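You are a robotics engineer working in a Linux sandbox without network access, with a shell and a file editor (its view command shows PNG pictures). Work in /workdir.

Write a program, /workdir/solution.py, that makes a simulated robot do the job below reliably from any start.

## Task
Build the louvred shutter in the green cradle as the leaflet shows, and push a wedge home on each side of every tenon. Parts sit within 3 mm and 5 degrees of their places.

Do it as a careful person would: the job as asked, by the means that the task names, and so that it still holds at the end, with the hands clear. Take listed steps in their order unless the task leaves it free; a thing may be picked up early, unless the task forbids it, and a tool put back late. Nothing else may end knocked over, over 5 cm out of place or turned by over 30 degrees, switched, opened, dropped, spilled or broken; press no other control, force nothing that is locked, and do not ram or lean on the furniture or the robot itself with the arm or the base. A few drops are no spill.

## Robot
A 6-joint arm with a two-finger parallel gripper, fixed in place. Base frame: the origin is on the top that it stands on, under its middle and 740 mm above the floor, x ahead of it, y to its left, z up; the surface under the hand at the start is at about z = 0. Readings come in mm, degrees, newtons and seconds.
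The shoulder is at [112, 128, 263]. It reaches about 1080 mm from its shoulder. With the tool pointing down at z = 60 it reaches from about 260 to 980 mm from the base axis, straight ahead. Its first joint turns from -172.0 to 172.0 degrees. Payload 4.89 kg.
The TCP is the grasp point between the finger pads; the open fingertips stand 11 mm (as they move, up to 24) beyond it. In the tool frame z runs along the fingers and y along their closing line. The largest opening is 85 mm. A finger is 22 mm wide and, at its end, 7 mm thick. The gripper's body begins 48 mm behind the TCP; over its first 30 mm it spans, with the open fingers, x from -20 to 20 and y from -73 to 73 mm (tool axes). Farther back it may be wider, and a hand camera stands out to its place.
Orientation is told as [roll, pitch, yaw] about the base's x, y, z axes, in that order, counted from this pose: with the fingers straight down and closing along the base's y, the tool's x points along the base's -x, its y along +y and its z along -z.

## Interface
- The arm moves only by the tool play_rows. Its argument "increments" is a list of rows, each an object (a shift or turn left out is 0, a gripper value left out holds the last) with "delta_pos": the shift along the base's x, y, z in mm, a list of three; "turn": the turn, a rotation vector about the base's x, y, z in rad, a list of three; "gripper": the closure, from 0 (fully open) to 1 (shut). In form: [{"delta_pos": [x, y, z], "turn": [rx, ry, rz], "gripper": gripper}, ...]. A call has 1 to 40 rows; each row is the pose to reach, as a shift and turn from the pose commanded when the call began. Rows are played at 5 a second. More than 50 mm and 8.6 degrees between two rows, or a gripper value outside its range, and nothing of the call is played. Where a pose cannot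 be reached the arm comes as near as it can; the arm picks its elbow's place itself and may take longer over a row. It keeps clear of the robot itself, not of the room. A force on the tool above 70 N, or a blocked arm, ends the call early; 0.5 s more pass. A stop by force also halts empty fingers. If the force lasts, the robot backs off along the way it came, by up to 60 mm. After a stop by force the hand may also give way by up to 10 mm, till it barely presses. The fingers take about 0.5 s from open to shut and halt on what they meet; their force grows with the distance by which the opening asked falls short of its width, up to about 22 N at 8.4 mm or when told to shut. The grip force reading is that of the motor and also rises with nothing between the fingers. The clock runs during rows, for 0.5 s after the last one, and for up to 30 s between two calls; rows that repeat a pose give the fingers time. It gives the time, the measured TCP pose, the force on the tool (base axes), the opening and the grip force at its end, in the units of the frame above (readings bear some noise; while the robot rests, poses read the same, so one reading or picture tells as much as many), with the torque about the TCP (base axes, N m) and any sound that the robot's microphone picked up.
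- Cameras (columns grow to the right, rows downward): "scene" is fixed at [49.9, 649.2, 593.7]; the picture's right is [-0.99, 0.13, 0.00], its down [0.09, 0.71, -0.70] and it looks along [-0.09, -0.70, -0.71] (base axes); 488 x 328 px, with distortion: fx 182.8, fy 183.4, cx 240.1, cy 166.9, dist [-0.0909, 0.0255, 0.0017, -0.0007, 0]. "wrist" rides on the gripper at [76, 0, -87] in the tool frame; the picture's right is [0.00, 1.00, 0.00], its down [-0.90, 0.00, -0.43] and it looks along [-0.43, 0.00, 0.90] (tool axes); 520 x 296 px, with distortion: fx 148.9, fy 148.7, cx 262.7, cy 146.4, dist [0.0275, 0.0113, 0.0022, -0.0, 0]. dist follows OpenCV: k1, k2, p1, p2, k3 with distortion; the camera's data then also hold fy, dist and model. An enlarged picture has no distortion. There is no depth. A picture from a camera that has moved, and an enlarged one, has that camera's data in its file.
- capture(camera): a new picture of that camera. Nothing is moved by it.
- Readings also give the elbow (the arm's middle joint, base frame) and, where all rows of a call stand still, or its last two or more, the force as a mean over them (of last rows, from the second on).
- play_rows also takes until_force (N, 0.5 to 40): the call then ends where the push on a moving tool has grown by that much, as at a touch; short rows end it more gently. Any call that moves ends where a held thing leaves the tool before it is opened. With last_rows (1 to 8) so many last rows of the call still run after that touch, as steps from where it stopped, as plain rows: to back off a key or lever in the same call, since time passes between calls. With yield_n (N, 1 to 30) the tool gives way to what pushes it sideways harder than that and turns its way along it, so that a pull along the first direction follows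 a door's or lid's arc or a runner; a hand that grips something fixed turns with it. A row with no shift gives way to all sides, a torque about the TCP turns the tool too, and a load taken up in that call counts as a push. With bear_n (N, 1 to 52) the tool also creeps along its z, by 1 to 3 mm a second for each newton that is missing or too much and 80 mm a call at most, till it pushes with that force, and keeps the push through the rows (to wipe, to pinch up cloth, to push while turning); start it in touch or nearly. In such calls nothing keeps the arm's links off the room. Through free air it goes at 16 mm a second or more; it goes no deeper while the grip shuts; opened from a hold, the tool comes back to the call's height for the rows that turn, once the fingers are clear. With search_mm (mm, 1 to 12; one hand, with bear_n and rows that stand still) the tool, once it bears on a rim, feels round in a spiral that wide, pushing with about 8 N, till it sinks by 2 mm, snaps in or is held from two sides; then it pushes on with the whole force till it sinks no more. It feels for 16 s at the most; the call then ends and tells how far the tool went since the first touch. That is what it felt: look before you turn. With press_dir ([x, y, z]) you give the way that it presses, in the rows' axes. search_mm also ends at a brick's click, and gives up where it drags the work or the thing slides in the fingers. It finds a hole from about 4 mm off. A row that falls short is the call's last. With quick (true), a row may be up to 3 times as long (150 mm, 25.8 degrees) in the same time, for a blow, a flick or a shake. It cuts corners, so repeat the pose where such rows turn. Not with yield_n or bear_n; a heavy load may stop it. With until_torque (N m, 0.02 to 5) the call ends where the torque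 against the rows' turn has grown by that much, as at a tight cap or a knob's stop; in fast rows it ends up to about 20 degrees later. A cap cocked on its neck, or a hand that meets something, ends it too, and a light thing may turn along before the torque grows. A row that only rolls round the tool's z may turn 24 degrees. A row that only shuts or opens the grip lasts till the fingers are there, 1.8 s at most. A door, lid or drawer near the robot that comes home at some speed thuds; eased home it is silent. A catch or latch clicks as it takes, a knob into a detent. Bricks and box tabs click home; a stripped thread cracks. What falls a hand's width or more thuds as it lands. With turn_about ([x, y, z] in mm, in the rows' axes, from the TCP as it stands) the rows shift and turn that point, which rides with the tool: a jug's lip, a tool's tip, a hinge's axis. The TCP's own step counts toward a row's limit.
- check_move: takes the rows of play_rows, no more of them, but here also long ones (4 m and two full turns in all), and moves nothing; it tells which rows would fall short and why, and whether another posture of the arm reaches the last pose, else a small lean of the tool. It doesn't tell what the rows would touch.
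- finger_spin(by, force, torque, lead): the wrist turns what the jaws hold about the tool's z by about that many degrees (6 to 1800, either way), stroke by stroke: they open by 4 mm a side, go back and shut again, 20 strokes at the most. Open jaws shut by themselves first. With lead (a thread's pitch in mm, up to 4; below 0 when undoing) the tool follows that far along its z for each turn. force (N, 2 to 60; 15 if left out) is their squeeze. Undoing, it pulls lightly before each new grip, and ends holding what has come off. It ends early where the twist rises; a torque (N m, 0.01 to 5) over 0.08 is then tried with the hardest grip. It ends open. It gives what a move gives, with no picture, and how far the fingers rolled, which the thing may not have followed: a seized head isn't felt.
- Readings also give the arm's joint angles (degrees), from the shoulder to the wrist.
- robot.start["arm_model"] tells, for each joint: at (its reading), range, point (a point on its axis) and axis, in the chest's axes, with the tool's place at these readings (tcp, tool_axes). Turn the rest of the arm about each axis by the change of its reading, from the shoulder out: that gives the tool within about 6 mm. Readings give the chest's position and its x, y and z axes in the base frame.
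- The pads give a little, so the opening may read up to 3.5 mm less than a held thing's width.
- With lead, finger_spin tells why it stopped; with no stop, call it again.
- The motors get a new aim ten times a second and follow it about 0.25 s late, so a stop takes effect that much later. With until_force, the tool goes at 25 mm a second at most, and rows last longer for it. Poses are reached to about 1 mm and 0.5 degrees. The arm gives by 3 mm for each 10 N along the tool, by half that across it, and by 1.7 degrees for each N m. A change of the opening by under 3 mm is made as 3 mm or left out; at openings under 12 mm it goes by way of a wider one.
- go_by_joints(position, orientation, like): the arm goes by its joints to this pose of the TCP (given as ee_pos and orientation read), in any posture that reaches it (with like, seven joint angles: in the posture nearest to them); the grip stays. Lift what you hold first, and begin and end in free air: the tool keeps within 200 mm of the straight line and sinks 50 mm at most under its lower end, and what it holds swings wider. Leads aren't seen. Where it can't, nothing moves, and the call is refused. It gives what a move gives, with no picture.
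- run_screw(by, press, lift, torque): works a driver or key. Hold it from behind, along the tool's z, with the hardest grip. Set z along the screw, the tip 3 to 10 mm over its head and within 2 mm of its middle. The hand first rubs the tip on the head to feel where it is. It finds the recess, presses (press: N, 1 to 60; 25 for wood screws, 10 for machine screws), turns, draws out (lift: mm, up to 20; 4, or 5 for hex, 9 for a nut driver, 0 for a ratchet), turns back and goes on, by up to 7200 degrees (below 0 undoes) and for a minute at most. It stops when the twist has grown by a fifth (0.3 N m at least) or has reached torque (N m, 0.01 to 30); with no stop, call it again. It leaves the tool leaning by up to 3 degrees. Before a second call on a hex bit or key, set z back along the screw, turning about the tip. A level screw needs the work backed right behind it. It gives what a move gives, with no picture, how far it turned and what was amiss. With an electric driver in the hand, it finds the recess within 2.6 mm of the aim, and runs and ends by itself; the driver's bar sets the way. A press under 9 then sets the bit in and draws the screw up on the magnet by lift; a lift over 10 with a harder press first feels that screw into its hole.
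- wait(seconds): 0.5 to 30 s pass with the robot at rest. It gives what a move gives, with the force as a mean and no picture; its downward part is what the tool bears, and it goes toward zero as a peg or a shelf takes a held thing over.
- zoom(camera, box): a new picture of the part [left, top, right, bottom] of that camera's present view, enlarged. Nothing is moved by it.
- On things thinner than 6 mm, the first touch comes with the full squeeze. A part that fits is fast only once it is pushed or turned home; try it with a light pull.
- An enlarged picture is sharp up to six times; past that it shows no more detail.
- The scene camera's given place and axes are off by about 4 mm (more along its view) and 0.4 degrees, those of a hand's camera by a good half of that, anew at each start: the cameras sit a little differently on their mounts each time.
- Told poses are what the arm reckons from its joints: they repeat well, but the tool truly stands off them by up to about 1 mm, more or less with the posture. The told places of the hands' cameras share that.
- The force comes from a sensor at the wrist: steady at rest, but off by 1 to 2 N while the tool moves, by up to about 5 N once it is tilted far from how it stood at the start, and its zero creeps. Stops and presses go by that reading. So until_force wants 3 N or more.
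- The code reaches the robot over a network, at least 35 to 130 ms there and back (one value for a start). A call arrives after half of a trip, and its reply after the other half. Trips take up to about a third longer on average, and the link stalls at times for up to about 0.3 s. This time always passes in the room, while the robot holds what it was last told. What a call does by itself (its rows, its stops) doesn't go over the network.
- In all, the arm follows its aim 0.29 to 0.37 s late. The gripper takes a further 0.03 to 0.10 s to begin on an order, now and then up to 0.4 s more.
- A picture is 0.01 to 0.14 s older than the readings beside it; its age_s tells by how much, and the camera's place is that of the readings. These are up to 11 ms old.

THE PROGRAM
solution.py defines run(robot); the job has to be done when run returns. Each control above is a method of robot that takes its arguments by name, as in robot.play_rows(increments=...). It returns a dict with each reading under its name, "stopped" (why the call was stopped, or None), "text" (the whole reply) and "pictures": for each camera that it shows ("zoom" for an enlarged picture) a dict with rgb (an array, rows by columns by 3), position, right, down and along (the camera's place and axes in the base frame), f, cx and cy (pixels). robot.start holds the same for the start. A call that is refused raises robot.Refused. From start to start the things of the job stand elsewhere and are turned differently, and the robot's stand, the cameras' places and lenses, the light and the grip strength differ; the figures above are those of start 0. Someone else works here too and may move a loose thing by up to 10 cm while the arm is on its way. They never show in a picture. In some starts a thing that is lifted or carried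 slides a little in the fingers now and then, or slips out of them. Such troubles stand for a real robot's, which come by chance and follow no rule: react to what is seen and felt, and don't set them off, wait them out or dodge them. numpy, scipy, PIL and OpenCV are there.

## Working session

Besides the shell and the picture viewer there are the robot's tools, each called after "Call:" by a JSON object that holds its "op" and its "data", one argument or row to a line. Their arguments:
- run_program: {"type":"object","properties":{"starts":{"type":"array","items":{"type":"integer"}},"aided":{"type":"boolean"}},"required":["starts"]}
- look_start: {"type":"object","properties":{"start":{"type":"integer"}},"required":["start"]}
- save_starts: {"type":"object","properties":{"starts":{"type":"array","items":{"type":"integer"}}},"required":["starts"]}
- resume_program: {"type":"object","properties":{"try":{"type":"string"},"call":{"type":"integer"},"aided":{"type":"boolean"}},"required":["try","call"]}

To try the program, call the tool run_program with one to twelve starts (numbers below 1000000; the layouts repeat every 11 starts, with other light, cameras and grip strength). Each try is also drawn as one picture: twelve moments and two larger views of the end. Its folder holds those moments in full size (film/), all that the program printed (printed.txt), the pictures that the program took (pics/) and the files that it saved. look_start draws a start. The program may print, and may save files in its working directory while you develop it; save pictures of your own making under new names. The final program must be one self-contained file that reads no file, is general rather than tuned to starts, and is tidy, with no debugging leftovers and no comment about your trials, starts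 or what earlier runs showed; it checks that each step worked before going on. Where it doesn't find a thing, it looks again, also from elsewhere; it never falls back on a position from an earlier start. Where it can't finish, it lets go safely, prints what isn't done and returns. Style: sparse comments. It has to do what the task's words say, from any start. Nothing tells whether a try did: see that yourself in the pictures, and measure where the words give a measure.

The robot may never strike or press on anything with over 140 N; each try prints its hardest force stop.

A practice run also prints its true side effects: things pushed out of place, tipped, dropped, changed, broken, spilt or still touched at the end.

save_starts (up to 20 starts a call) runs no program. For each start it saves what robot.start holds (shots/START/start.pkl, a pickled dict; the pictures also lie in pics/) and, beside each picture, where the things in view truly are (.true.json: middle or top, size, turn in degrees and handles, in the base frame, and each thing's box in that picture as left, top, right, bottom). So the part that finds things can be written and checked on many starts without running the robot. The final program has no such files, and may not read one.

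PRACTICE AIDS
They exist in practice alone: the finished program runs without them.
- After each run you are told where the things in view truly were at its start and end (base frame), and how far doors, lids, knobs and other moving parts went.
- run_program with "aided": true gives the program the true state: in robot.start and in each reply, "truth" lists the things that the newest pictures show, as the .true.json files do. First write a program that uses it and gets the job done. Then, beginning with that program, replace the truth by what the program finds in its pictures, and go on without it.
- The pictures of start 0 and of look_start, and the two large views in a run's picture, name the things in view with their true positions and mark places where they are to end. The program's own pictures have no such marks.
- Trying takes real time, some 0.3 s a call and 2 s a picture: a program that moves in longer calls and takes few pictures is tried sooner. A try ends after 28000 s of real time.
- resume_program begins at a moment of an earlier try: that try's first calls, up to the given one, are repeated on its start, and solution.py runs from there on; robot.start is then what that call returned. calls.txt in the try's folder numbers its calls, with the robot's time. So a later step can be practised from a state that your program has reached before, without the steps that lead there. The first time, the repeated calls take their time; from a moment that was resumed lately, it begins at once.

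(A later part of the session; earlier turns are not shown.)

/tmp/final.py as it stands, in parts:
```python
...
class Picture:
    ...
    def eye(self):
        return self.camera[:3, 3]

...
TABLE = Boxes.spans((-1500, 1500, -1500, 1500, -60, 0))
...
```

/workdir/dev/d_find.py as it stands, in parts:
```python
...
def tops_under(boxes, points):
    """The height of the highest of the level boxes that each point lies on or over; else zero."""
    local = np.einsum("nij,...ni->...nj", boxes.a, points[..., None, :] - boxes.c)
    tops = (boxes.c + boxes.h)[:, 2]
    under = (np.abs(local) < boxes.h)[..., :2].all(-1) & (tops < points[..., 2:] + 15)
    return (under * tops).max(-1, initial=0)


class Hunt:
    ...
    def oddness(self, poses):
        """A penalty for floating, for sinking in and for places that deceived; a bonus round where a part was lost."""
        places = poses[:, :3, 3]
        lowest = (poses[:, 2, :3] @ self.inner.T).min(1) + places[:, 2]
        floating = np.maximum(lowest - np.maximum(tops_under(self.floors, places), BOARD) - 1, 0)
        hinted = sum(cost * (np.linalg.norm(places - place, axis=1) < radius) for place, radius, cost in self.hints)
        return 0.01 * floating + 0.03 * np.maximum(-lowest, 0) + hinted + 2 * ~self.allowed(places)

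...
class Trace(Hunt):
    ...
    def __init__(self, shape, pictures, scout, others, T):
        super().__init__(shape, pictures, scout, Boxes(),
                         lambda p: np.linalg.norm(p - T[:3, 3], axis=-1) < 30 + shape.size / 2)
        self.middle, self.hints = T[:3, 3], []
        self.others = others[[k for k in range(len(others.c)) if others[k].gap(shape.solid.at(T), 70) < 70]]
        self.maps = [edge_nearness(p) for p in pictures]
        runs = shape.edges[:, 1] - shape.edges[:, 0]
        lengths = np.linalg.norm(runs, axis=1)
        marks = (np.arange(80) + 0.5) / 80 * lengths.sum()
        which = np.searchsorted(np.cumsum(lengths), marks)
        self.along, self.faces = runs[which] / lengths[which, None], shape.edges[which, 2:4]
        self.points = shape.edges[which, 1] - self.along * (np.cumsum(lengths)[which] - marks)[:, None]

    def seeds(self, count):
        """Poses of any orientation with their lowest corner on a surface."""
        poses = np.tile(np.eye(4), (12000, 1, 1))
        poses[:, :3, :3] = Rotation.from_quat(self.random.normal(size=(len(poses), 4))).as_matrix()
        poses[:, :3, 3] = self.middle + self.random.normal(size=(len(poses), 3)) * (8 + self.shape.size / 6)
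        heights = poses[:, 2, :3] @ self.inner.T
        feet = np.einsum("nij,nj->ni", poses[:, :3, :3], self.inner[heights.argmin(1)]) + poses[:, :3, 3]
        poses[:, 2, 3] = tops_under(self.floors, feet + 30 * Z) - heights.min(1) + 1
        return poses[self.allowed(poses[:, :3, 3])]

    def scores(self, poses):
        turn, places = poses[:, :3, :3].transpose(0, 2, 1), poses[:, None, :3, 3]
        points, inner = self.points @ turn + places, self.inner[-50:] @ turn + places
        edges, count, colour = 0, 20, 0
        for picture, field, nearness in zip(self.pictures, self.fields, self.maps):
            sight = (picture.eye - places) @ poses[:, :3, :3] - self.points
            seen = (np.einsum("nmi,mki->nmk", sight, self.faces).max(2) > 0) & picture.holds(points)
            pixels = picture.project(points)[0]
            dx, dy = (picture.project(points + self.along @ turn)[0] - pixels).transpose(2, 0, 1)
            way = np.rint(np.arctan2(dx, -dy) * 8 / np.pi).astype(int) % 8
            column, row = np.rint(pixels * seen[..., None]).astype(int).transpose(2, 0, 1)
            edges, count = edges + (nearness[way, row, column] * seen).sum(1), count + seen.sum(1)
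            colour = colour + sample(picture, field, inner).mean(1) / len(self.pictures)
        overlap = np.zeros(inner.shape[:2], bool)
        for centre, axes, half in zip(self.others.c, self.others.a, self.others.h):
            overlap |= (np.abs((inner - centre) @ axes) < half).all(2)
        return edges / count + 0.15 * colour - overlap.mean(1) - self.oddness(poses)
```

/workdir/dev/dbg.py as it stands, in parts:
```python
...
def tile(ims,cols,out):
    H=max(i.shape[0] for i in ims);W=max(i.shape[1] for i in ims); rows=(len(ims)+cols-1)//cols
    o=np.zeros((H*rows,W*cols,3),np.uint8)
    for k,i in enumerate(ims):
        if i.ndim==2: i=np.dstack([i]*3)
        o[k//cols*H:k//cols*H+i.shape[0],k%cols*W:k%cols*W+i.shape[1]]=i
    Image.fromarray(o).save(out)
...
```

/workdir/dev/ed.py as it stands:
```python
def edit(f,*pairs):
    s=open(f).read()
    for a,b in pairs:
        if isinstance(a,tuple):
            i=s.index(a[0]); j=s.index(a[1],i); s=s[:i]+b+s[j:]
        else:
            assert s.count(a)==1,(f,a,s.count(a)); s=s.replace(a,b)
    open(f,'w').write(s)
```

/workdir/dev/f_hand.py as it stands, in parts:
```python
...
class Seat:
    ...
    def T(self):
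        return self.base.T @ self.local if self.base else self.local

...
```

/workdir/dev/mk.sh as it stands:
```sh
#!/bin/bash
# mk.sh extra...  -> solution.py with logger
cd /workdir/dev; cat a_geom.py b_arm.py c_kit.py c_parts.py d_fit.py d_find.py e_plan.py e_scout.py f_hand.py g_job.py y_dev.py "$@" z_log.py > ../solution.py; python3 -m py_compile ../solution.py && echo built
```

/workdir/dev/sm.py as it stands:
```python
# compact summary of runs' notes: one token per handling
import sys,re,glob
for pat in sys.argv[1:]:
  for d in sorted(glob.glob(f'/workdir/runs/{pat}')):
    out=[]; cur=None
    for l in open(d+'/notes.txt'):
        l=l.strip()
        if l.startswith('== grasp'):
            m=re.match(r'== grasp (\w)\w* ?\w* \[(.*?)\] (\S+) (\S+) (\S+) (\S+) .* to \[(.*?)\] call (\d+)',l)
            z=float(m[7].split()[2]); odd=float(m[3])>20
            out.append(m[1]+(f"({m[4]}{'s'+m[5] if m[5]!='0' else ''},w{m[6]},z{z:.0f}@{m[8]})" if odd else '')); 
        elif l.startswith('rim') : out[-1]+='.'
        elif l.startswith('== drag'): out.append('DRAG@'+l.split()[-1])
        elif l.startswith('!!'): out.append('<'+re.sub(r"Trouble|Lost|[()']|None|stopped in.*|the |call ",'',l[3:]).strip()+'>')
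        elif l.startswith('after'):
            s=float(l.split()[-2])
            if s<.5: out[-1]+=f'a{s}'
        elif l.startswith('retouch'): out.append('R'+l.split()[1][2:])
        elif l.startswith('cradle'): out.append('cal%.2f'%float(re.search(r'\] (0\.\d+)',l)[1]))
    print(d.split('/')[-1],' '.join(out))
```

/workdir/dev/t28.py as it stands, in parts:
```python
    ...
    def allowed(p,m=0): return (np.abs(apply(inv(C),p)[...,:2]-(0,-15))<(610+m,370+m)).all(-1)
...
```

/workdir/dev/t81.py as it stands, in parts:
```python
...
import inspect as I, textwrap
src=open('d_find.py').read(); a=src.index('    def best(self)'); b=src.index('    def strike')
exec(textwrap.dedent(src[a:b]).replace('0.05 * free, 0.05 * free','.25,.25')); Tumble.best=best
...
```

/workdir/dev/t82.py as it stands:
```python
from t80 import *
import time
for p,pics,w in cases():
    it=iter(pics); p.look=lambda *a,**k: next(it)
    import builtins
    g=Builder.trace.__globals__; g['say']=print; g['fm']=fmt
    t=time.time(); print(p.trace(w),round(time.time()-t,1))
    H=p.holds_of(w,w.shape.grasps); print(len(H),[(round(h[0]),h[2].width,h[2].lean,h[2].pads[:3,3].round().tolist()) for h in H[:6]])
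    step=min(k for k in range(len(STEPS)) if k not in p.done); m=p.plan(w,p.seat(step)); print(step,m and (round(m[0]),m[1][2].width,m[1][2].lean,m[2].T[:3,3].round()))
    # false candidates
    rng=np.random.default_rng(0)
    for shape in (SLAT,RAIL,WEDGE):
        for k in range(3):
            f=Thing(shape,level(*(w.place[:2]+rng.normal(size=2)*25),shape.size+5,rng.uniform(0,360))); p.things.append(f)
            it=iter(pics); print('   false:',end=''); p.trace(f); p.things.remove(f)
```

Call:
{"op": "resume_program", "data": {
  "try": "056_start154",
  "call": 97
}}

```text
start 154: the program ran to its end; ended at 292 s after 72 calls; force stops 0; side effects: none; picture: runs/061_start154/film.png
truly, at the start (base frame, mm): lower stile middle [55.0, 393.0, 23.0], turned 45.0 degrees; upper stile middle [23.0, 533.0, 22.0], turned 52.0 degrees; tenoned rail middle [44.0, 250.0, 76.0], turned -45.0 degrees; tenoned rail middle [121.0, 329.0, 76.0], turned -45.0 degrees; tenoned rail middle [238.0, 490.0, 67.0], turned -174.0 degrees; oak slat middle [407.0, -85.0, 64.0], turned -48.0 degrees; oak slat middle [453.0, -135.0, 64.0], turned -48.0 degrees; oak slat middle [466.0, -31.0, 64.0], turned -48.0 degrees; oak slat middle [512.0, -81.0, 64.0], turned -48.0 degrees; oak slat middle [526.0, 23.0, 64.0], turned -48.0 degrees; oak slat middle [571.0, -27.0, 64.0], turned -48.0 degrees; oak slat middle [585.0, 77.0, 64.0], turned -48.0 degrees; oak slat middle [631.0, 26.0, 64.0], turned -48.0 degrees; small walnut wedge middle [345.0, -240.0, 17.0], turned -24.0 degrees; small walnut wedge middle [538.0, -217.0, 25.0], turned -63.0 degrees; small walnut wedge middle [567.0, -170.0, 25.0], turned -176.0 degrees
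truly, at the end (base frame, mm): lower stile middle [311.0, 184.0, 29.0], turned -45.0 degrees; upper stile middle [23.0, 533.0, 22.0], turned 52.0 degrees; tenoned rail middle [44.0, 250.0, 76.0], turned -45.0 degrees; tenoned rail middle [121.0, 329.0, 76.0], turned -45.0 degrees; tenoned rail middle [238.0, 490.0, 67.0], turned -174.0 degrees; oak slat middle [253.0, 242.0, 86.0], turned -180.0 degrees; oak slat middle [526.0, 23.0, 64.0], turned -48.0 degrees; oak slat middle [236.0, 258.0, 86.0], turned 0.0 degrees; oak slat middle [585.0, 77.0, 64.0], turned -48.0 degrees; oak slat middle [631.0, 26.0, 64.0], turned -48.0 degrees; small walnut wedge middle [345.0, -240.0, 17.0], turned -24.0 degrees; small walnut wedge middle [629.0, 79.0, 25.0], turned 155.0 degrees; small walnut wedge middle [706.0, 6.0, 25.0], turned 97.0 degrees; shutter cradle middle [311.0, 184.0, 16.0], turned -45.0 degrees; stile parts board middle [64.0, 385.0, 11.0], turned -45.0 degrees; louvred shutter leaflet middle [509.0, 382.0, 133.0], turned -45.0 degrees
```

```bash
cd /workdir; cut -c1-170 runs/061_start154/notes.txt | grep -v "servo\|bear" | head -60
```

```text
lost at [463.17 -32.74 122.23]
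hunt slat 0.3 [490.4 -54.6 67.8][ 4.8 -10.2 150.6]
inspect slat 0.52 ['0.25+-0.30', '0.40+0.60'] [483.8 -46.5 64.3][ 19.2 -10.9 131.5] tilt 17.5
trace slat 4 0.62 [481.3 -45.5 65.6][ 12.3 25.6 -46.6]
  traced [480.8 -46. 65.1][ 11. 26.1 -47.7] 0.78 215 [0.62]
== grasp slat [481. -46.  65.] 82.7 -38 0 7 [ 1.  0. 29.] to [571. -28.  64.] call 24
pre slat [-0.3 0.5 -0.1][-0.2 0.1 0.1] 0.82 69
    down  t 222 aim-p [ 0.3 -0.1 -0. ] F [ 0.  -0.2  1. ] w 24.8  
    shut  t 224 aim-p [ 0.4 -0.2 -0. ] F [-0.2 -0.5  1.2] w 6.8  
    lift  t 225 aim-p [-0.2  0.2  0.2] F [ 0.2 -0.1  0.7] w 6.8  
  held [-0.4 0.5 -0. ][-0.3 0.2 -0.1] 0.82 47 slid [-1.4 0.5 0.4][-0.3 -0.4 -0.1] 0.82
  base [-0.8 -0.6 0. ][0. 0. 0.1] 0.73 131
  held [-0.2 0.4 -0. ][ 0.1 0.3 -0.1] 0.81 51 slid [-1. 0.4 2.7][ 0.1 1.6 -0.1] 0.81
  base [-1. -0.3 0. ][0. 0. 0.] 0.7 128
    rim h=-5.7 t 244 aim-p [ 0.5 -0.2 -0.3] F [-1.4  1.   0. ] w 6.8  
    in h=0.1 t 245 aim-p [ 0.3 -0.3 -0.4] F [-1.6  1.2  1.2] w 6.8  
    ease  t 249 aim-p [ 0.8 -0.3  0.2] F [-0.6  1.   0.3] w 6.8  
== grasp slat [571. -28.  64.] 3.0 0 0 32 [ 0.  4. 43.] to [253. 241.  86.] call 48
pre slat [ 0.7 -0.5 0.1][-0.3 0.1 0.1] 0.72 163
    down  t 261 aim-p [-0.1 -0.7  0.3] F [0.  0.2 1.2] w 50.0  
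    shut  t 263 aim-p [-0.2 -0.7  0.2] F [ 0.4 -0.4  1.2] w 32.0  
    lift  t 265 aim-p [-0.1 -0.9  0.2] F [ 0.  -0.5  0.4] w 32.0  
  held [ 0.7 0.4 -0. ][-0. 0.2 0. ] 0.75 119 slid [-0.3 0.5 1.2][-0.1 -0.1 0. ] 0.77
  base [-0. -0.2 0. ][ 0. 0. -0.] 0.76 166
  held [ 0.7 0.4 -0. ][-0. 0.2 -0. ] 0.76 106 slid [-0.3 0.5 1.2][-0.1 -0.1 -0.2] 0.76
  base [-0.1 -0.2 0. ][ 0. 0. -0.1] 0.76 197
    rim h=-5.8 t 281 aim-p [ 0.1 -0.3 -0.2] F [0.3 0.2 1.1] w 32.0  
    in h=0.1 t 283 aim-p [ 0.1  0.1 -0.3] F [-0.5 -0.2  2.5] w 32.0  
    ease  t 287 aim-p [-0.2  0.3  0.2] F [1.1 1.1 1. ] w 32.0  
after [-0.3 2. 0. ][-2.2 -0. -0.2] 0.76 158
```

```bash
cd /workdir/dev; cat > /tmp/e.py <<'E'
from ed import edit
edit('d_find.py',
('        self.middle, self.hints = T[:3, 3], []\n','        self.middle, others = T[:3, 3], others + TABLE\n'),
('"""Poses of any orientation with their lowest corner on a surface."""','"""Poses of any orientation, most of them with their lowest corner on a surface."""'),
('poses = np.tile(np.eye(4), (12000, 1, 1))','poses = np.tile(np.eye(4), (15000, 1, 1))'),
('        poses[:, 2, 3] = tops_under(self.floors, feet + 30 * Z) - heights.min(1) + 1\n','        poses[:10000, 2, 3] = (tops_under(self.floors, feet + 30 * Z) - heights.min(1) + 1)[:10000]\n'),
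('- overlap.mean(1) - self.oddness(poses)','- overlap.mean(1) - ~self.allowed(poses[:, :3, 3])'))
E
PYTHONPATH=. python3 /tmp/e.py; OMP_NUM_THREADS=1 python3 t82.py | cut -c1-120
```

```text
trace slat 4 0.61 [481.15 -46.67  67.08] rv[-150.25   70.3    36.93]
  traced [480.93 -45.77  65.31] rv[-150.69   67.65   37.19] 0.76 198 [0.63505096]
True 2.8
4 [(82, 7, -38, [-1.0, 0.0, 29.0]), (87, 7, -25, [-0.0, 0.0, 29.0]), (88, 7, -45, [-1.0, 0.0, 29.0]), (93, 7, -52, [-1.0
2 (87, 7, -38, array([571., -28.,  64.]))
   false:trace slat 4 0.38 [486.63 -41.59  65.51] rv[-151.91   67.64   32.94]
  traced [480.97 -45.77  65.33] rv[-150.66   67.68   37.27] 0.75 188 [-0.34469545]
   false:trace slat 4 0.41 [479.05 -53.8   74.66] rv[ 11.92  27.5  -44.9 ]
  traced [480.93 -45.79  65.36] rv[ 11.1   26.12 -47.42] 0.76 188 [-0.34397646]
   false:trace slat 4 0.36 [491.25 -45.33  79.81] rv[ -62.6  -143.19  -12.44]
  traced [484.93 -50.06  76.48] rv[ -64.01 -140.57  -14.37] 0.58 218 [-0.36897087]
   false:trace rail 4 0.27 [471.62 -52.2   75.06] rv[-136.53   77.55   46.53]
   false:trace rail 4 0.23 [470.9  -55.57  77.98] rv[-133.57   96.89   38.42]
   false:trace rail 4 0.25 [489.21 -68.07  93.95] rv[ 52.15 151.23  27.16]
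   false:trace wedge 4 0.25 [463.28 -36.93  38.55] rv[57.72 12.81 50.83]
   false:trace wedge 4 0.32 [485.68 -50.11  36.2 ] rv[ 22.58  26.92 -41.43]
   false:trace wedge 4 0.33 [485.9  -49.76  35.55] rv[ 40.37 -21.02 132.07]
trace rail 4 0.63 [391.24 379.81  59.98] rv[-29.96   8.08 -44.23]
  traced [391.42 379.92  60.28] rv[-29.93   8.22 -42.78] 0.78 380 [0.63579342]
True 3.1
14 [(24, 36, -38, [0.0, 1.0, 22.0]), (28, 36, 45, [0.0, 1.0, 23.0]), (28, 36, -45, [0.0, 1.0, 23.0]), (31, 36, 52, [0.0,
10 (25, 36, -38, array([-48., 546.,  66.]))
   false:trace slat 4 0.2 [417.19 376.46  87.47] rv[  29.26 -152.67   47.09]
   false:trace slat 4 0.22 [415.04 363.7   77.07] rv[  -1.07 -161.11   27.79]
   false:trace slat 4 0.19 [419.2  385.8  110.36] rv[  0.42 100.7  -36.94]
   false:trace rail 4 0.33 [363.73 416.32  66.34] rv[ -13.78 -160.86    2.11]
   false:trace rail 4 0.33 [362.36 417.91  68.94] rv[174.71 -22.45 -34.85]
   false:trace rail 4 0.34 [374.33 414.16  83.34] rv[173.6  -23.38 -39.59]
   false:trace wedge 4 0.2 [378.52 403.6   48.19] rv[-42.65  -6.64 -58.41]
   false:trace wedge 4 0.3 [410.56 338.49  21.45] rv[  51.29  -72.82 -126.35]
   false:trace wedge 4 0.24 [415.93 346.5   33.67] rv[  53.54 -157.29   30.93]
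```

```bash
cd /workdir; dev/mk.sh; python3 dev/strip.py /tmp/final.py; mkdir -p dev/bak62; cp dev/[a-gyz]_*.py dev/bak62/
```

```text
built
unused in seeds {'count'}
attributes never read: set()
2183 lines; long: []
```

Call:
{"op": "run_program", "data": {
  "starts": [155,156,157,158,159,160,161,162,163,164,165]
}}

```text
start 155: the program ran to its end; ended at 1224 s after 669 calls; force stops 0; side effects: none; picture: runs/062_start155/film.png
truly, at the start (base frame, mm): lower stile middle [843.0, 360.0, 23.0], turned -50.0 degrees; upper stile middle [900.0, 407.0, 23.0], turned -50.0 degrees; tenoned rail middle [702.0, 384.0, 76.0], turned -140.0 degrees; tenoned rail middle [773.0, 300.0, 76.0], turned -140.0 degrees; tenoned rail middle [984.0, 208.0, 18.0], turned -90.0 degrees; oak slat middle [336.0, 25.0, 64.0], turned -135.0 degrees; oak slat middle [288.0, -23.0, 64.0], turned -135.0 degrees; oak slat middle [392.0, -32.0, 64.0], turned -135.0 degrees; oak slat middle [344.0, -80.0, 64.0], turned -135.0 degrees; oak slat middle [449.0, -88.0, 64.0], turned -135.0 degrees; oak slat middle [401.0, -136.0, 64.0], turned -135.0 degrees; oak slat middle [506.0, -145.0, 64.0], turned -135.0 degrees; oak slat middle [457.0, -193.0, 64.0], turned -135.0 degrees; small walnut wedge middle [241.0, -182.0, 3.0], turned -126.0 degrees; small walnut wedge middle [188.0, 134.0, 17.0], turned 91.0 degrees; small walnut wedge middle [334.0, -240.0, 25.0], turned -145.0 degrees
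truly, at the end (base frame, mm): lower stile middle [609.0, 113.0, 29.0], turned -135.0 degrees; upper stile middle [609.0, 113.0, 149.0], turned -135.0 degrees; tenoned rail middle [609.0, 113.0, 98.0], turned -135.0 degrees; tenoned rail middle [707.0, 211.0, 98.0], turned -135.0 degrees; tenoned rail middle [511.0, 16.0, 98.0], turned 45.0 degrees; oak slat middle [534.0, 39.0, 86.0], turned 90.0 degrees; oak slat middle [683.0, 187.0, 86.0], turned -90.0 degrees; oak slat middle [551.0, 56.0, 86.0], turned -90.0 degrees; oak slat middle [666.0, 171.0, 86.0], turned -90.0 degrees; oak slat middle [568.0, 73.0, 86.0], turned -90.0 degrees; oak slat middle [649.0, 153.0, 86.0], turned -90.0 degrees; oak slat middle [586.0, 90.0, 86.0], turned -90.0 degrees; oak slat middle [632.0, 136.0, 86.0], turned -90.0 degrees; small walnut wedge middle [522.0, 26.0, 163.0], turned -135.0 degrees; small walnut wedge middle [697.0, 201.0, 163.0], turned 45.0 degrees; small walnut wedge middle [620.0, 123.0, 163.0], turned -135.0 degrees
The shutter is built and wedged.

start 156: the program ran to its end; ended at 1137 s after 636 calls; force stops 0; side effects: none; picture: runs/062_start156/film.png
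truly, at the start (base frame, mm): lower stile middle [63.0, 428.0, 23.0], turned 47.0 degrees; upper stile middle [25.0, 571.0, 22.0], turned 24.0 degrees; tenoned rail middle [56.0, 285.0, 76.0], turned -43.0 degrees; tenoned rail middle [130.0, 366.0, 76.0], turned -43.0 degrees; tenoned rail middle [205.0, 446.0, 76.0], turned -43.0 degrees; oak slat middle [400.0, -88.0, 64.0], turned -45.0 degrees; oak slat middle [448.0, -136.0, 64.0], turned -45.0 degrees; oak slat middle [456.0, -32.0, 64.0], turned -45.0 degrees; oak slat middle [504.0, -80.0, 64.0], turned -45.0 degrees; oak slat middle [513.0, 25.0, 64.0], turned -45.0 degrees; oak slat middle [561.0, -23.0, 64.0], turned -45.0 degrees; oak slat middle [569.0, 81.0, 64.0], turned -45.0 degrees; oak slat middle [617.0, 33.0, 64.0], turned -45.0 degrees; small walnut wedge middle [511.0, -250.0, 25.0], turned -99.0 degrees; small walnut wedge middle [572.0, -175.0, 25.0], turned -63.0 degrees; small walnut wedge middle [668.0, -89.0, 25.0], turned -168.0 degrees
truly, at the end (base frame, mm): lower stile middle [312.0, 184.0, 29.0], turned -45.0 degrees; upper stile middle [312.0, 184.0, 149.0], turned -45.0 degrees; tenoned rail middle [214.0, 282.0, 98.0], turned -45.0 degrees; tenoned rail middle [410.0, 87.0, 98.0], turned -45.0 degrees; tenoned rail middle [312.0, 184.0, 98.0], turned -45.0 degrees; oak slat middle [352.0, 144.0, 86.0], turned 0.0 degrees; oak slat middle [272.0, 225.0, 86.0], turned 0.0 degrees; oak slat middle [288.0, 207.0, 86.0], turned 0.0 degrees; oak slat middle [238.0, 259.0, 86.0], turned 0.0 degrees; oak slat middle [255.0, 242.0, 86.0], turned 0.0 degrees; oak slat middle [386.0, 110.0, 86.0], turned 0.0 degrees; oak slat middle [369.0, 127.0, 86.0], turned 0.0 degrees;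 small walnut wedge middle [205.0, 291.0, 163.0], turned -45.0 degrees; small walnut wedge middle [303.0, 194.0, 163.0], turned 135.0 degrees; small walnut wedge middle [322.0, 174.0, 163.0], turned -45.0 degrees; small walnut wedge middle [400.0, 96.0, 163.0], turned -45.0 degrees
The shutter is built and wedged.

start 157: the program ran to its end; ended at 1435 s after 789 calls; force stops 0; side effects: none; picture: runs/062_start157/film.png
truly, at the start (base frame, mm): lower stile middle [69.0, 393.0, 23.0], turned 36.0 degrees; upper stile middle [26.0, 453.0, 23.0], turned 36.0 degrees; tenoned rail middle [35.0, 254.0, 76.0], turned -54.0 degrees; tenoned rail middle [124.0, 319.0, 76.0], turned -54.0 degrees; tenoned rail middle [337.0, 462.0, 19.0], turned 121.0 degrees; oak slat middle [435.0, -124.0, 64.0], turned -45.0 degrees; oak slat middle [483.0, -172.0, 64.0], turned -45.0 degrees; oak slat middle [491.0, -67.0, 64.0], turned -45.0 degrees; oak slat middle [540.0, -115.0, 64.0], turned -45.0 degrees; oak slat middle [548.0, -11.0, 64.0], turned -45.0 degrees; oak slat middle [596.0, -59.0, 64.0], turned -45.0 degrees; oak slat middle [605.0, 46.0, 64.0], turned -45.0 degrees; oak slat middle [653.0, -2.0, 64.0], turned -45.0 degrees; small walnut wedge middle [408.0, -305.0, 17.0], turned -132.0 degrees; small walnut wedge middle [568.0, -224.0, 25.0], turned -37.0 degrees; small walnut wedge middle [658.0, -71.0, 25.0], turned 134.0 degrees
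truly, at the end (base frame, mm): lower stile middle [347.0, 148.0, 29.0], turned -45.0 degrees; upper stile middle [347.0, 148.0, 149.0], turned -45.0 degrees; tenoned rail middle [250.0, 246.0, 98.0], turned -45.0 degrees; tenoned rail middle [347.0, 148.0, 98.0], turned -45.0 degrees; tenoned rail middle [445.0, 51.0, 98.0], turned 135.0 degrees; oak slat middle [307.0, 189.0, 86.0], turned 0.0 degrees; oak slat middle [324.0, 172.0, 86.0], turned 0.0 degrees; oak slat middle [273.0, 223.0, 86.0], turned 0.0 degrees; oak slat middle [290.0, 206.0, 86.0], turned 0.0 degrees; oak slat middle [387.0, 108.0, 86.0], turned 0.0 degrees; oak slat middle [370.0, 125.0, 86.0], turned 0.0 degrees; oak slat middle [421.0, 74.0, 86.0], turned 0.0 degrees; oak slat middle [404.0, 91.0, 86.0], turned 0.0 degrees; small walnut wedge middle [260.0, 236.0, 163.0], turned -45.0 degrees; small walnut wedge middle [454.0, 41.0, 163.0], turned -43.0 degrees; small walnut wedge middle [357.0, 138.0, 163.0], turned 135.0 degrees
The shutter is built and wedged.

start 158: the program ran to its end; ended at 1098 s after 628 calls; force stops 0; side effects: none; picture: runs/062_start158/film.png
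truly, at the start (base frame, mm): lower stile middle [854.0, 389.0, 23.0], turned -50.0 degrees; upper stile middle [910.0, 437.0, 23.0], turned -50.0 degrees; tenoned rail middle [712.0, 414.0, 76.0], turned -140.0 degrees; tenoned rail middle [783.0, 330.0, 76.0], turned -140.0 degrees; oak slat middle [336.0, 25.0, 64.0], turned -135.0 degrees; oak slat middle [288.0, -23.0, 64.0], turned -135.0 degrees; oak slat middle [392.0, -32.0, 64.0], turned -135.0 degrees; oak slat middle [344.0, -80.0, 64.0], turned -135.0 degrees; oak slat middle [449.0, -88.0, 64.0], turned -135.0 degrees; oak slat middle [401.0, -136.0, 64.0], turned -135.0 degrees; oak slat middle [506.0, -145.0, 64.0], turned -135.0 degrees; oak slat middle [457.0, -193.0, 64.0], turned -135.0 degrees; small walnut wedge middle [235.0, -121.0, 25.0], turned -175.0 degrees; small walnut wedge middle [467.0, -258.0, 17.0], turned 124.0 degrees; small walnut wedge middle [484.0, -223.0, 25.0], turned 46.0 degrees; small walnut wedge middle [257.0, -153.0, 25.0], turned -172.0 degrees
truly, at the end (base frame, mm): lower stile middle [609.0, 113.0, 29.0], turned -135.0 degrees; upper stile middle [609.0, 113.0, 149.0], turned -135.0 degrees; tenoned rail middle [609.0, 113.0, 98.0], turned -135.0 degrees; tenoned rail middle [707.0, 211.0, 98.0], turned -135.0 degrees; tenoned rail middle [512.0, 16.0, 98.0], turned 45.0 degrees; oak slat middle [535.0, 39.0, 86.0], turned 90.0 degrees; oak slat middle [683.0, 187.0, 86.0], turned -90.0 degrees; oak slat middle [552.0, 56.0, 86.0], turned -90.0 degrees; oak slat middle [666.0, 170.0, 86.0], turned -90.0 degrees; oak slat middle [568.0, 73.0, 86.0], turned -90.0 degrees; oak slat middle [649.0, 153.0, 86.0], turned -90.0 degrees; oak slat middle [586.0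, 90.0, 86.0], turned -90.0 degrees; oak slat middle [632.0, 136.0, 86.0], turned -90.0 degrees; small walnut wedge middle [697.0, 202.0, 163.0], turned -135.0 degrees; small walnut wedge middle [717.0, 221.0, 163.0], turned 46.0 degrees; small walnut wedge middle [619.0, 123.0, 163.0], turned -135.0 degrees
The shutter is built and wedged.

start 159: the simulator could not run this start; take another

start 160: the program ran to its end; ended at 1242 s after 690 calls; force stops 0; side effects: none; picture: runs/062_start160/film.png
truly, at the start (base frame, mm): lower stile middle [827.0, 387.0, 23.0], turned -41.0 degrees; upper stile middle [876.0, 442.0, 23.0], turned -41.0 degrees; tenoned rail middle [684.0, 390.0, 76.0], turned -131.0 degrees; tenoned rail middle [766.0, 318.0, 76.0], turned -131.0 degrees; tenoned rail middle [848.0, 245.0, 76.0], turned -131.0 degrees; oak slat middle [322.0, 17.0, 64.0], turned -134.0 degrees; oak slat middle [275.0, -33.0, 64.0], turned -134.0 degrees; oak slat middle [380.0, -39.0, 64.0], turned -134.0 degrees; oak slat middle [333.0, -88.0, 64.0], turned -134.0 degrees; oak slat middle [438.0, -94.0, 64.0], turned -134.0 degrees; oak slat middle [391.0, -143.0, 64.0], turned -134.0 degrees; oak slat middle [496.0, -149.0, 64.0], turned -134.0 degrees; oak slat middle [449.0, -198.0, 64.0], turned -134.0 degrees; small walnut wedge middle [293.0, -152.0, 25.0], turned -44.0 degrees; small walnut wedge middle [436.0, -268.0, 25.0], turned -50.0 degrees; small walnut wedge middle [421.0, -222.0, 25.0], turned -67.0 degrees
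truly, at the end (base frame, mm): lower stile middle [609.0, 113.0, 29.0], turned -135.0 degrees; upper stile middle [610.0, 113.0, 149.0], turned -135.0 degrees; tenoned rail middle [511.0, 16.0, 98.0], turned -135.0 degrees; tenoned rail middle [609.0, 113.0, 98.0], turned -135.0 degrees; tenoned rail middle [707.0, 211.0, 98.0], turned -135.0 degrees; oak slat middle [666.0, 170.0, 86.0], turned 90.0 degrees; oak slat middle [683.0, 187.0, 86.0], turned -90.0 degrees; oak slat middle [535.0, 39.0, 86.0], turned -90.0 degrees; oak slat middle [552.0, 56.0, 86.0], turned -90.0 degrees; oak slat middle [632.0, 137.0, 86.0], turned -90.0 degrees; oak slat middle [569.0, 73.0, 86.0], turned -90.0 degrees; oak slat middle [649.0, 154.0, 86.0], turned -90.0 degrees; small walnut wedge middle [697.0, 201.0, 163.0], turned 45.0 degrees; small walnut wedge middle [522.0, 26.0, 163.0], turned 45.0 degrees; small walnut wedge middle [716.0, 221.0, 163.0], turned 46.0 degrees; small walnut wedge middle [619.0, 123.0, 163.0], turned 45.0 degrees
The shutter is built and wedged.

start 161: the program ran to its end; ended at 1108 s after 629 calls; force stops 0; side effects: none; picture: runs/062_start161/film.png
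truly, at the start (base frame, mm): lower stile middle [832.0, 387.0, 23.0], turned -53.0 degrees; upper stile middle [891.0, 431.0, 23.0], turned -53.0 degrees; tenoned rail middle [692.0, 419.0, 76.0], turned -143.0 degrees; tenoned rail middle [759.0, 331.0, 76.0], turned -143.0 degrees; tenoned rail middle [959.0, 205.0, 17.0], turned -122.0 degrees; oak slat middle [336.0, 25.0, 64.0], turned -135.0 degrees; oak slat middle [288.0, -23.0, 64.0], turned -135.0 degrees; oak slat middle [392.0, -32.0, 64.0], turned -135.0 degrees; oak slat middle [344.0, -80.0, 64.0], turned -135.0 degrees; oak slat middle [449.0, -88.0, 64.0], turned -135.0 degrees; oak slat middle [401.0, -136.0, 64.0], turned -135.0 degrees; oak slat middle [506.0, -145.0, 64.0], turned -135.0 degrees; oak slat middle [457.0, -193.0, 64.0], turned -135.0 degrees; small walnut wedge middle [164.0, -72.0, 17.0], turned -92.0 degrees; small walnut wedge middle [248.0, 104.0, 17.0], turned -38.0 degrees; small walnut wedge middle [357.0, -237.0, 25.0], turned -122.0 degrees
truly, at the end (base frame, mm): lower stile middle [609.0, 113.0, 29.0], turned -135.0 degrees; upper stile middle [609.0, 113.0, 149.0], turned -135.0 degrees; tenoned rail middle [609.0, 113.0, 98.0], turned -135.0 degrees; tenoned rail middle [707.0, 211.0, 98.0], turned -135.0 degrees; tenoned rail middle [511.0, 16.0, 98.0], turned -135.0 degrees; oak slat middle [535.0, 39.0, 86.0], turned 90.0 degrees; oak slat middle [683.0, 187.0, 86.0], turned -90.0 degrees; oak slat middle [552.0, 56.0, 86.0], turned -90.0 degrees; oak slat middle [666.0, 171.0, 86.0], turned -90.0 degrees; oak slat middle [568.0, 73.0, 86.0], turned -90.0 degrees; oak slat middle [649.0, 154.0, 86.0], turned -90.0 degrees; oak slat middle [585.0, 90.0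, 86.0], turned -90.0 degrees; oak slat middle [632.0, 136.0, 86.0], turned -90.0 degrees; small walnut wedge middle [697.0, 201.0, 163.0], turned -135.0 degrees; small walnut wedge middle [717.0, 221.0, 163.0], turned 45.0 degrees; small walnut wedge middle [619.0, 123.0, 163.0], turned -135.0 degrees
The shutter is built and wedged.

start 162: the program ran to its end; ended at 1300 s after 729 calls; force stops 0; side effects: none; picture: runs/062_start162/film.png
truly, at the start (base frame, mm): lower stile middle [39.0, 346.0, 23.0], turned 44.0 degrees; upper stile middle [31.0, 480.0, 23.0], turned 46.0 degrees; tenoned rail middle [24.0, 203.0, 76.0], turned -46.0 degrees; tenoned rail middle [103.0, 280.0, 76.0], turned -46.0 degrees; tenoned rail middle [253.0, 462.0, 17.0], turned 95.0 degrees; oak slat middle [400.0, -159.0, 64.0], turned -45.0 degrees; oak slat middle [448.0, -207.0, 64.0], turned -45.0 degrees; oak slat middle [456.0, -102.0, 64.0], turned -45.0 degrees; oak slat middle [504.0, -151.0, 64.0], turned -45.0 degrees; oak slat middle [513.0, -46.0, 64.0], turned -45.0 degrees; oak slat middle [561.0, -94.0, 64.0], turned -45.0 degrees; oak slat middle [569.0, 11.0, 64.0], turned -45.0 degrees; oak slat middle [617.0, -37.0, 64.0], turned -45.0 degrees; small walnut wedge middle [455.0, -291.0, 17.0], turned 23.0 degrees; small walnut wedge middle [669.0, -130.0, 25.0], turned 149.0 degrees; small walnut wedge middle [654.0, -173.0, 25.0], turned 46.0 degrees
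truly, at the end (base frame, mm): lower stile middle [312.0, 113.0, 29.0], turned -45.0 degrees; upper stile middle [312.0, 113.0, 149.0], turned -45.0 degrees; tenoned rail middle [312.0, 113.0, 98.0], turned 135.0 degrees; tenoned rail middle [214.0, 211.0, 98.0], turned 135.0 degrees; tenoned rail middle [410.0, 15.0, 98.0], turned 135.0 degrees; oak slat middle [288.0, 136.0, 86.0], turned 0.0 degrees; oak slat middle [352.0, 73.0, 86.0], turned 0.0 degrees; oak slat middle [271.0, 153.0, 86.0], turned 0.0 degrees; oak slat middle [386.0, 39.0, 86.0], turned 0.0 degrees; oak slat middle [369.0, 56.0, 86.0], turned 0.0 degrees; oak slat middle [255.0, 170.0, 86.0], turned 0.0 degrees; oak slat middle [238.0, 187.0, 86.0], turned 0.0 degrees; small walnut wedge middle [224.0, 200.0, 163.0], turned 135.0 degrees; small walnut wedge middle [204.0, 220.0, 163.0], turned 135.0 degrees; small walnut wedge middle [322.0, 103.0, 163.0], turned 135.0 degrees; small walnut wedge middle [302.0, 122.0, 163.0], turned 134.0 degrees
The shutter is built and wedged.

start 163: the program ran to its end; ended at 1029 s after 622 calls; force stops 0; side effects: none; picture: runs/062_start163/film.png
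truly, at the start (base frame, mm): lower stile middle [136.0, 344.0, 23.0], turned 49.0 degrees; upper stile middle [80.0, 392.0, 23.0], turned 49.0 degrees; tenoned rail middle [133.0, 200.0, 76.0], turned -41.0 degrees; tenoned rail middle [205.0, 283.0, 76.0], turned -41.0 degrees; tenoned rail middle [295.0, 421.0, 75.0], turned -45.0 degrees; oak slat middle [470.0, -159.0, 64.0], turned -45.0 degrees; oak slat middle [518.0, -207.0, 64.0], turned -45.0 degrees; oak slat middle [527.0, -103.0, 64.0], turned -45.0 degrees; oak slat middle [575.0, -151.0, 64.0], turned -45.0 degrees; oak slat middle [583.0, -46.0, 64.0], turned -45.0 degrees; oak slat middle [631.0, -94.0, 64.0], turned -45.0 degrees; oak slat middle [640.0, 11.0, 64.0], turned -45.0 degrees; oak slat middle [688.0, -37.0, 64.0], turned -45.0 degrees; small walnut wedge middle [436.0, -291.0, 17.0], turned -137.0 degrees; small walnut wedge middle [585.0, -286.0, 25.0], turned 89.0 degrees; small walnut wedge middle [642.0, 54.0, 25.0], turned -14.0 degrees
truly, at the end (base frame, mm): lower stile middle [383.0, 113.0, 29.0], turned -45.0 degrees; upper stile middle [383.0, 113.0, 149.0], turned -45.0 degrees; tenoned rail middle [480.0, 16.0, 98.0], turned 135.0 degrees; tenoned rail middle [285.0, 211.0, 98.0], turned -45.0 degrees; tenoned rail middle [383.0, 113.0, 98.0], turned -45.0 degrees; oak slat middle [325.0, 170.0, 86.0], turned 0.0 degrees; oak slat middle [342.0, 153.0, 86.0], turned 0.0 degrees; oak slat middle [359.0, 136.0, 86.0], turned 0.0 degrees; oak slat middle [308.0, 187.0, 86.0], turned 0.0 degrees; oak slat middle [423.0, 73.0, 86.0], turned 0.0 degrees; oak slat middle [457.0, 39.0, 86.0], turned 0.0 degrees; oak slat middle [440.0, 56.0, 86.0], turned 0.0 degrees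; small walnut wedge middle [393.0, 103.0, 163.0], turned -45.0 degrees; small walnut wedge middle [275.0, 220.0, 163.0], turned 137.0 degrees; small walnut wedge middle [490.0, 5.0, 163.0], turned 135.0 degrees; small walnut wedge middle [471.0, 25.0, 163.0], turned -45.0 degrees
The shutter is built and wedged.

start 164: the program ran to its end; ended at 1118 s after 657 calls; force stops 0; side effects: none; picture: runs/062_start164/film.png
truly, at the start (base frame, mm): lower stile middle [823.0, 377.0, 23.0], turned -42.0 degrees; upper stile middle [872.0, 432.0, 23.0], turned -42.0 degrees; tenoned rail middle [679.0, 382.0, 76.0], turned -132.0 degrees; tenoned rail middle [761.0, 308.0, 76.0], turned -132.0 degrees; tenoned rail middle [843.0, 235.0, 76.0], turned -132.0 degrees; oak slat middle [336.0, 25.0, 64.0], turned -135.0 degrees; oak slat middle [288.0, -23.0, 64.0], turned -135.0 degrees; oak slat middle [392.0, -32.0, 64.0], turned -135.0 degrees; oak slat middle [344.0, -80.0, 64.0], turned -135.0 degrees; oak slat middle [449.0, -88.0, 64.0], turned -135.0 degrees; oak slat middle [401.0, -136.0, 64.0], turned -135.0 degrees; oak slat middle [506.0, -145.0, 64.0], turned -135.0 degrees; oak slat middle [457.0, -193.0, 64.0], turned -135.0 degrees; small walnut wedge middle [291.0, -93.0, 25.0], turned -66.0 degrees; small walnut wedge middle [301.0, 119.0, 17.0], turned 25.0 degrees; small walnut wedge middle [282.0, -211.0, 17.0], turned 164.0 degrees
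truly, at the end (base frame, mm): lower stile middle [609.0, 113.0, 29.0], turned -135.0 degrees; upper stile middle [609.0, 113.0, 149.0], turned -135.0 degrees; tenoned rail middle [511.0, 16.0, 98.0], turned -135.0 degrees; tenoned rail middle [609.0, 113.0, 98.0], turned -135.0 degrees; tenoned rail middle [707.0, 211.0, 98.0], turned -135.0 degrees; oak slat middle [535.0, 39.0, 86.0], turned 90.0 degrees; oak slat middle [683.0, 188.0, 86.0], turned -90.0 degrees; oak slat middle [552.0, 56.0, 86.0], turned -90.0 degrees; oak slat middle [666.0, 170.0, 86.0], turned -90.0 degrees; oak slat middle [568.0, 73.0, 86.0], turned -90.0 degrees; oak slat middle [649.0, 153.0, 86.0], turned -90.0 degrees; oak slat middle [632.0, 137.0, 86.0], turned -90.0 degrees; small walnut wedge middle [716.0, 221.0, 163.0], turned 45.0 degrees; small walnut wedge middle [696.0, 201.0, 163.0], turned 45.0 degrees; small walnut wedge middle [600.0, 104.0, 163.0], turned -135.0 degrees; small walnut wedge middle [522.0, 25.0, 163.0], turned 44.0 degrees
The shutter is built and wedged.

start 165: the program ran to its end; ended at 1025 s after 598 calls; force stops 0; side effects: none; picture: runs/062_start165/film.png
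truly, at the start (base frame, mm): lower stile middle [55.0, 393.0, 23.0], turned 45.0 degrees; upper stile middle [23.0, 533.0, 22.0], turned 52.0 degrees; tenoned rail middle [44.0, 250.0, 76.0], turned -45.0 degrees; tenoned rail middle [121.0, 328.0, 76.0], turned -45.0 degrees; tenoned rail middle [238.0, 490.0, 67.0], turned -174.0 degrees; oak slat middle [407.0, -85.0, 64.0], turned -48.0 degrees; oak slat middle [453.0, -135.0, 64.0], turned -48.0 degrees; oak slat middle [466.0, -31.0, 64.0], turned -48.0 degrees; oak slat middle [512.0, -81.0, 64.0], turned -48.0 degrees; oak slat middle [526.0, 23.0, 64.0], turned -48.0 degrees; oak slat middle [571.0, -28.0, 64.0], turned -48.0 degrees; oak slat middle [585.0, 77.0, 64.0], turned -48.0 degrees; oak slat middle [631.0, 26.0, 64.0], turned -48.0 degrees; small walnut wedge middle [345.0, -240.0, 17.0], turned -24.0 degrees; small walnut wedge middle [538.0, -217.0, 25.0], turned -63.0 degrees; small walnut wedge middle [567.0, -170.0, 25.0], turned -176.0 degrees
truly, at the end (base frame, mm): lower stile middle [312.0, 184.0, 29.0], turned -45.0 degrees; upper stile middle [312.0, 183.0, 149.0], turned -45.0 degrees; tenoned rail middle [214.0, 281.0, 98.0], turned -45.0 degrees; tenoned rail middle [410.0, 86.0, 98.0], turned -45.0 degrees; tenoned rail middle [312.0, 184.0, 98.0], turned 135.0 degrees; oak slat middle [288.0, 207.0, 86.0], turned 0.0 degrees; oak slat middle [335.0, 160.0, 86.0], turned 0.0 degrees; oak slat middle [255.0, 241.0, 86.0], turned 0.0 degrees; oak slat middle [272.0, 224.0, 86.0], turned 0.0 degrees; oak slat middle [352.0, 143.0, 86.0], turned 0.0 degrees; oak slat middle [238.0, 258.0, 86.0], turned 0.0 degrees; oak slat middle [386.0, 109.0, 86.0], turned 0.0 degrees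; oak slat middle [369.0, 126.0, 86.0], turned 0.0 degrees; small walnut wedge middle [401.0, 96.0, 163.0], turned -45.0 degrees; small walnut wedge middle [322.0, 174.0, 163.0], turned -45.0 degrees; small walnut wedge middle [302.0, 193.0, 163.0], turned 135.0 degrees
The shutter is built and wedged.
```

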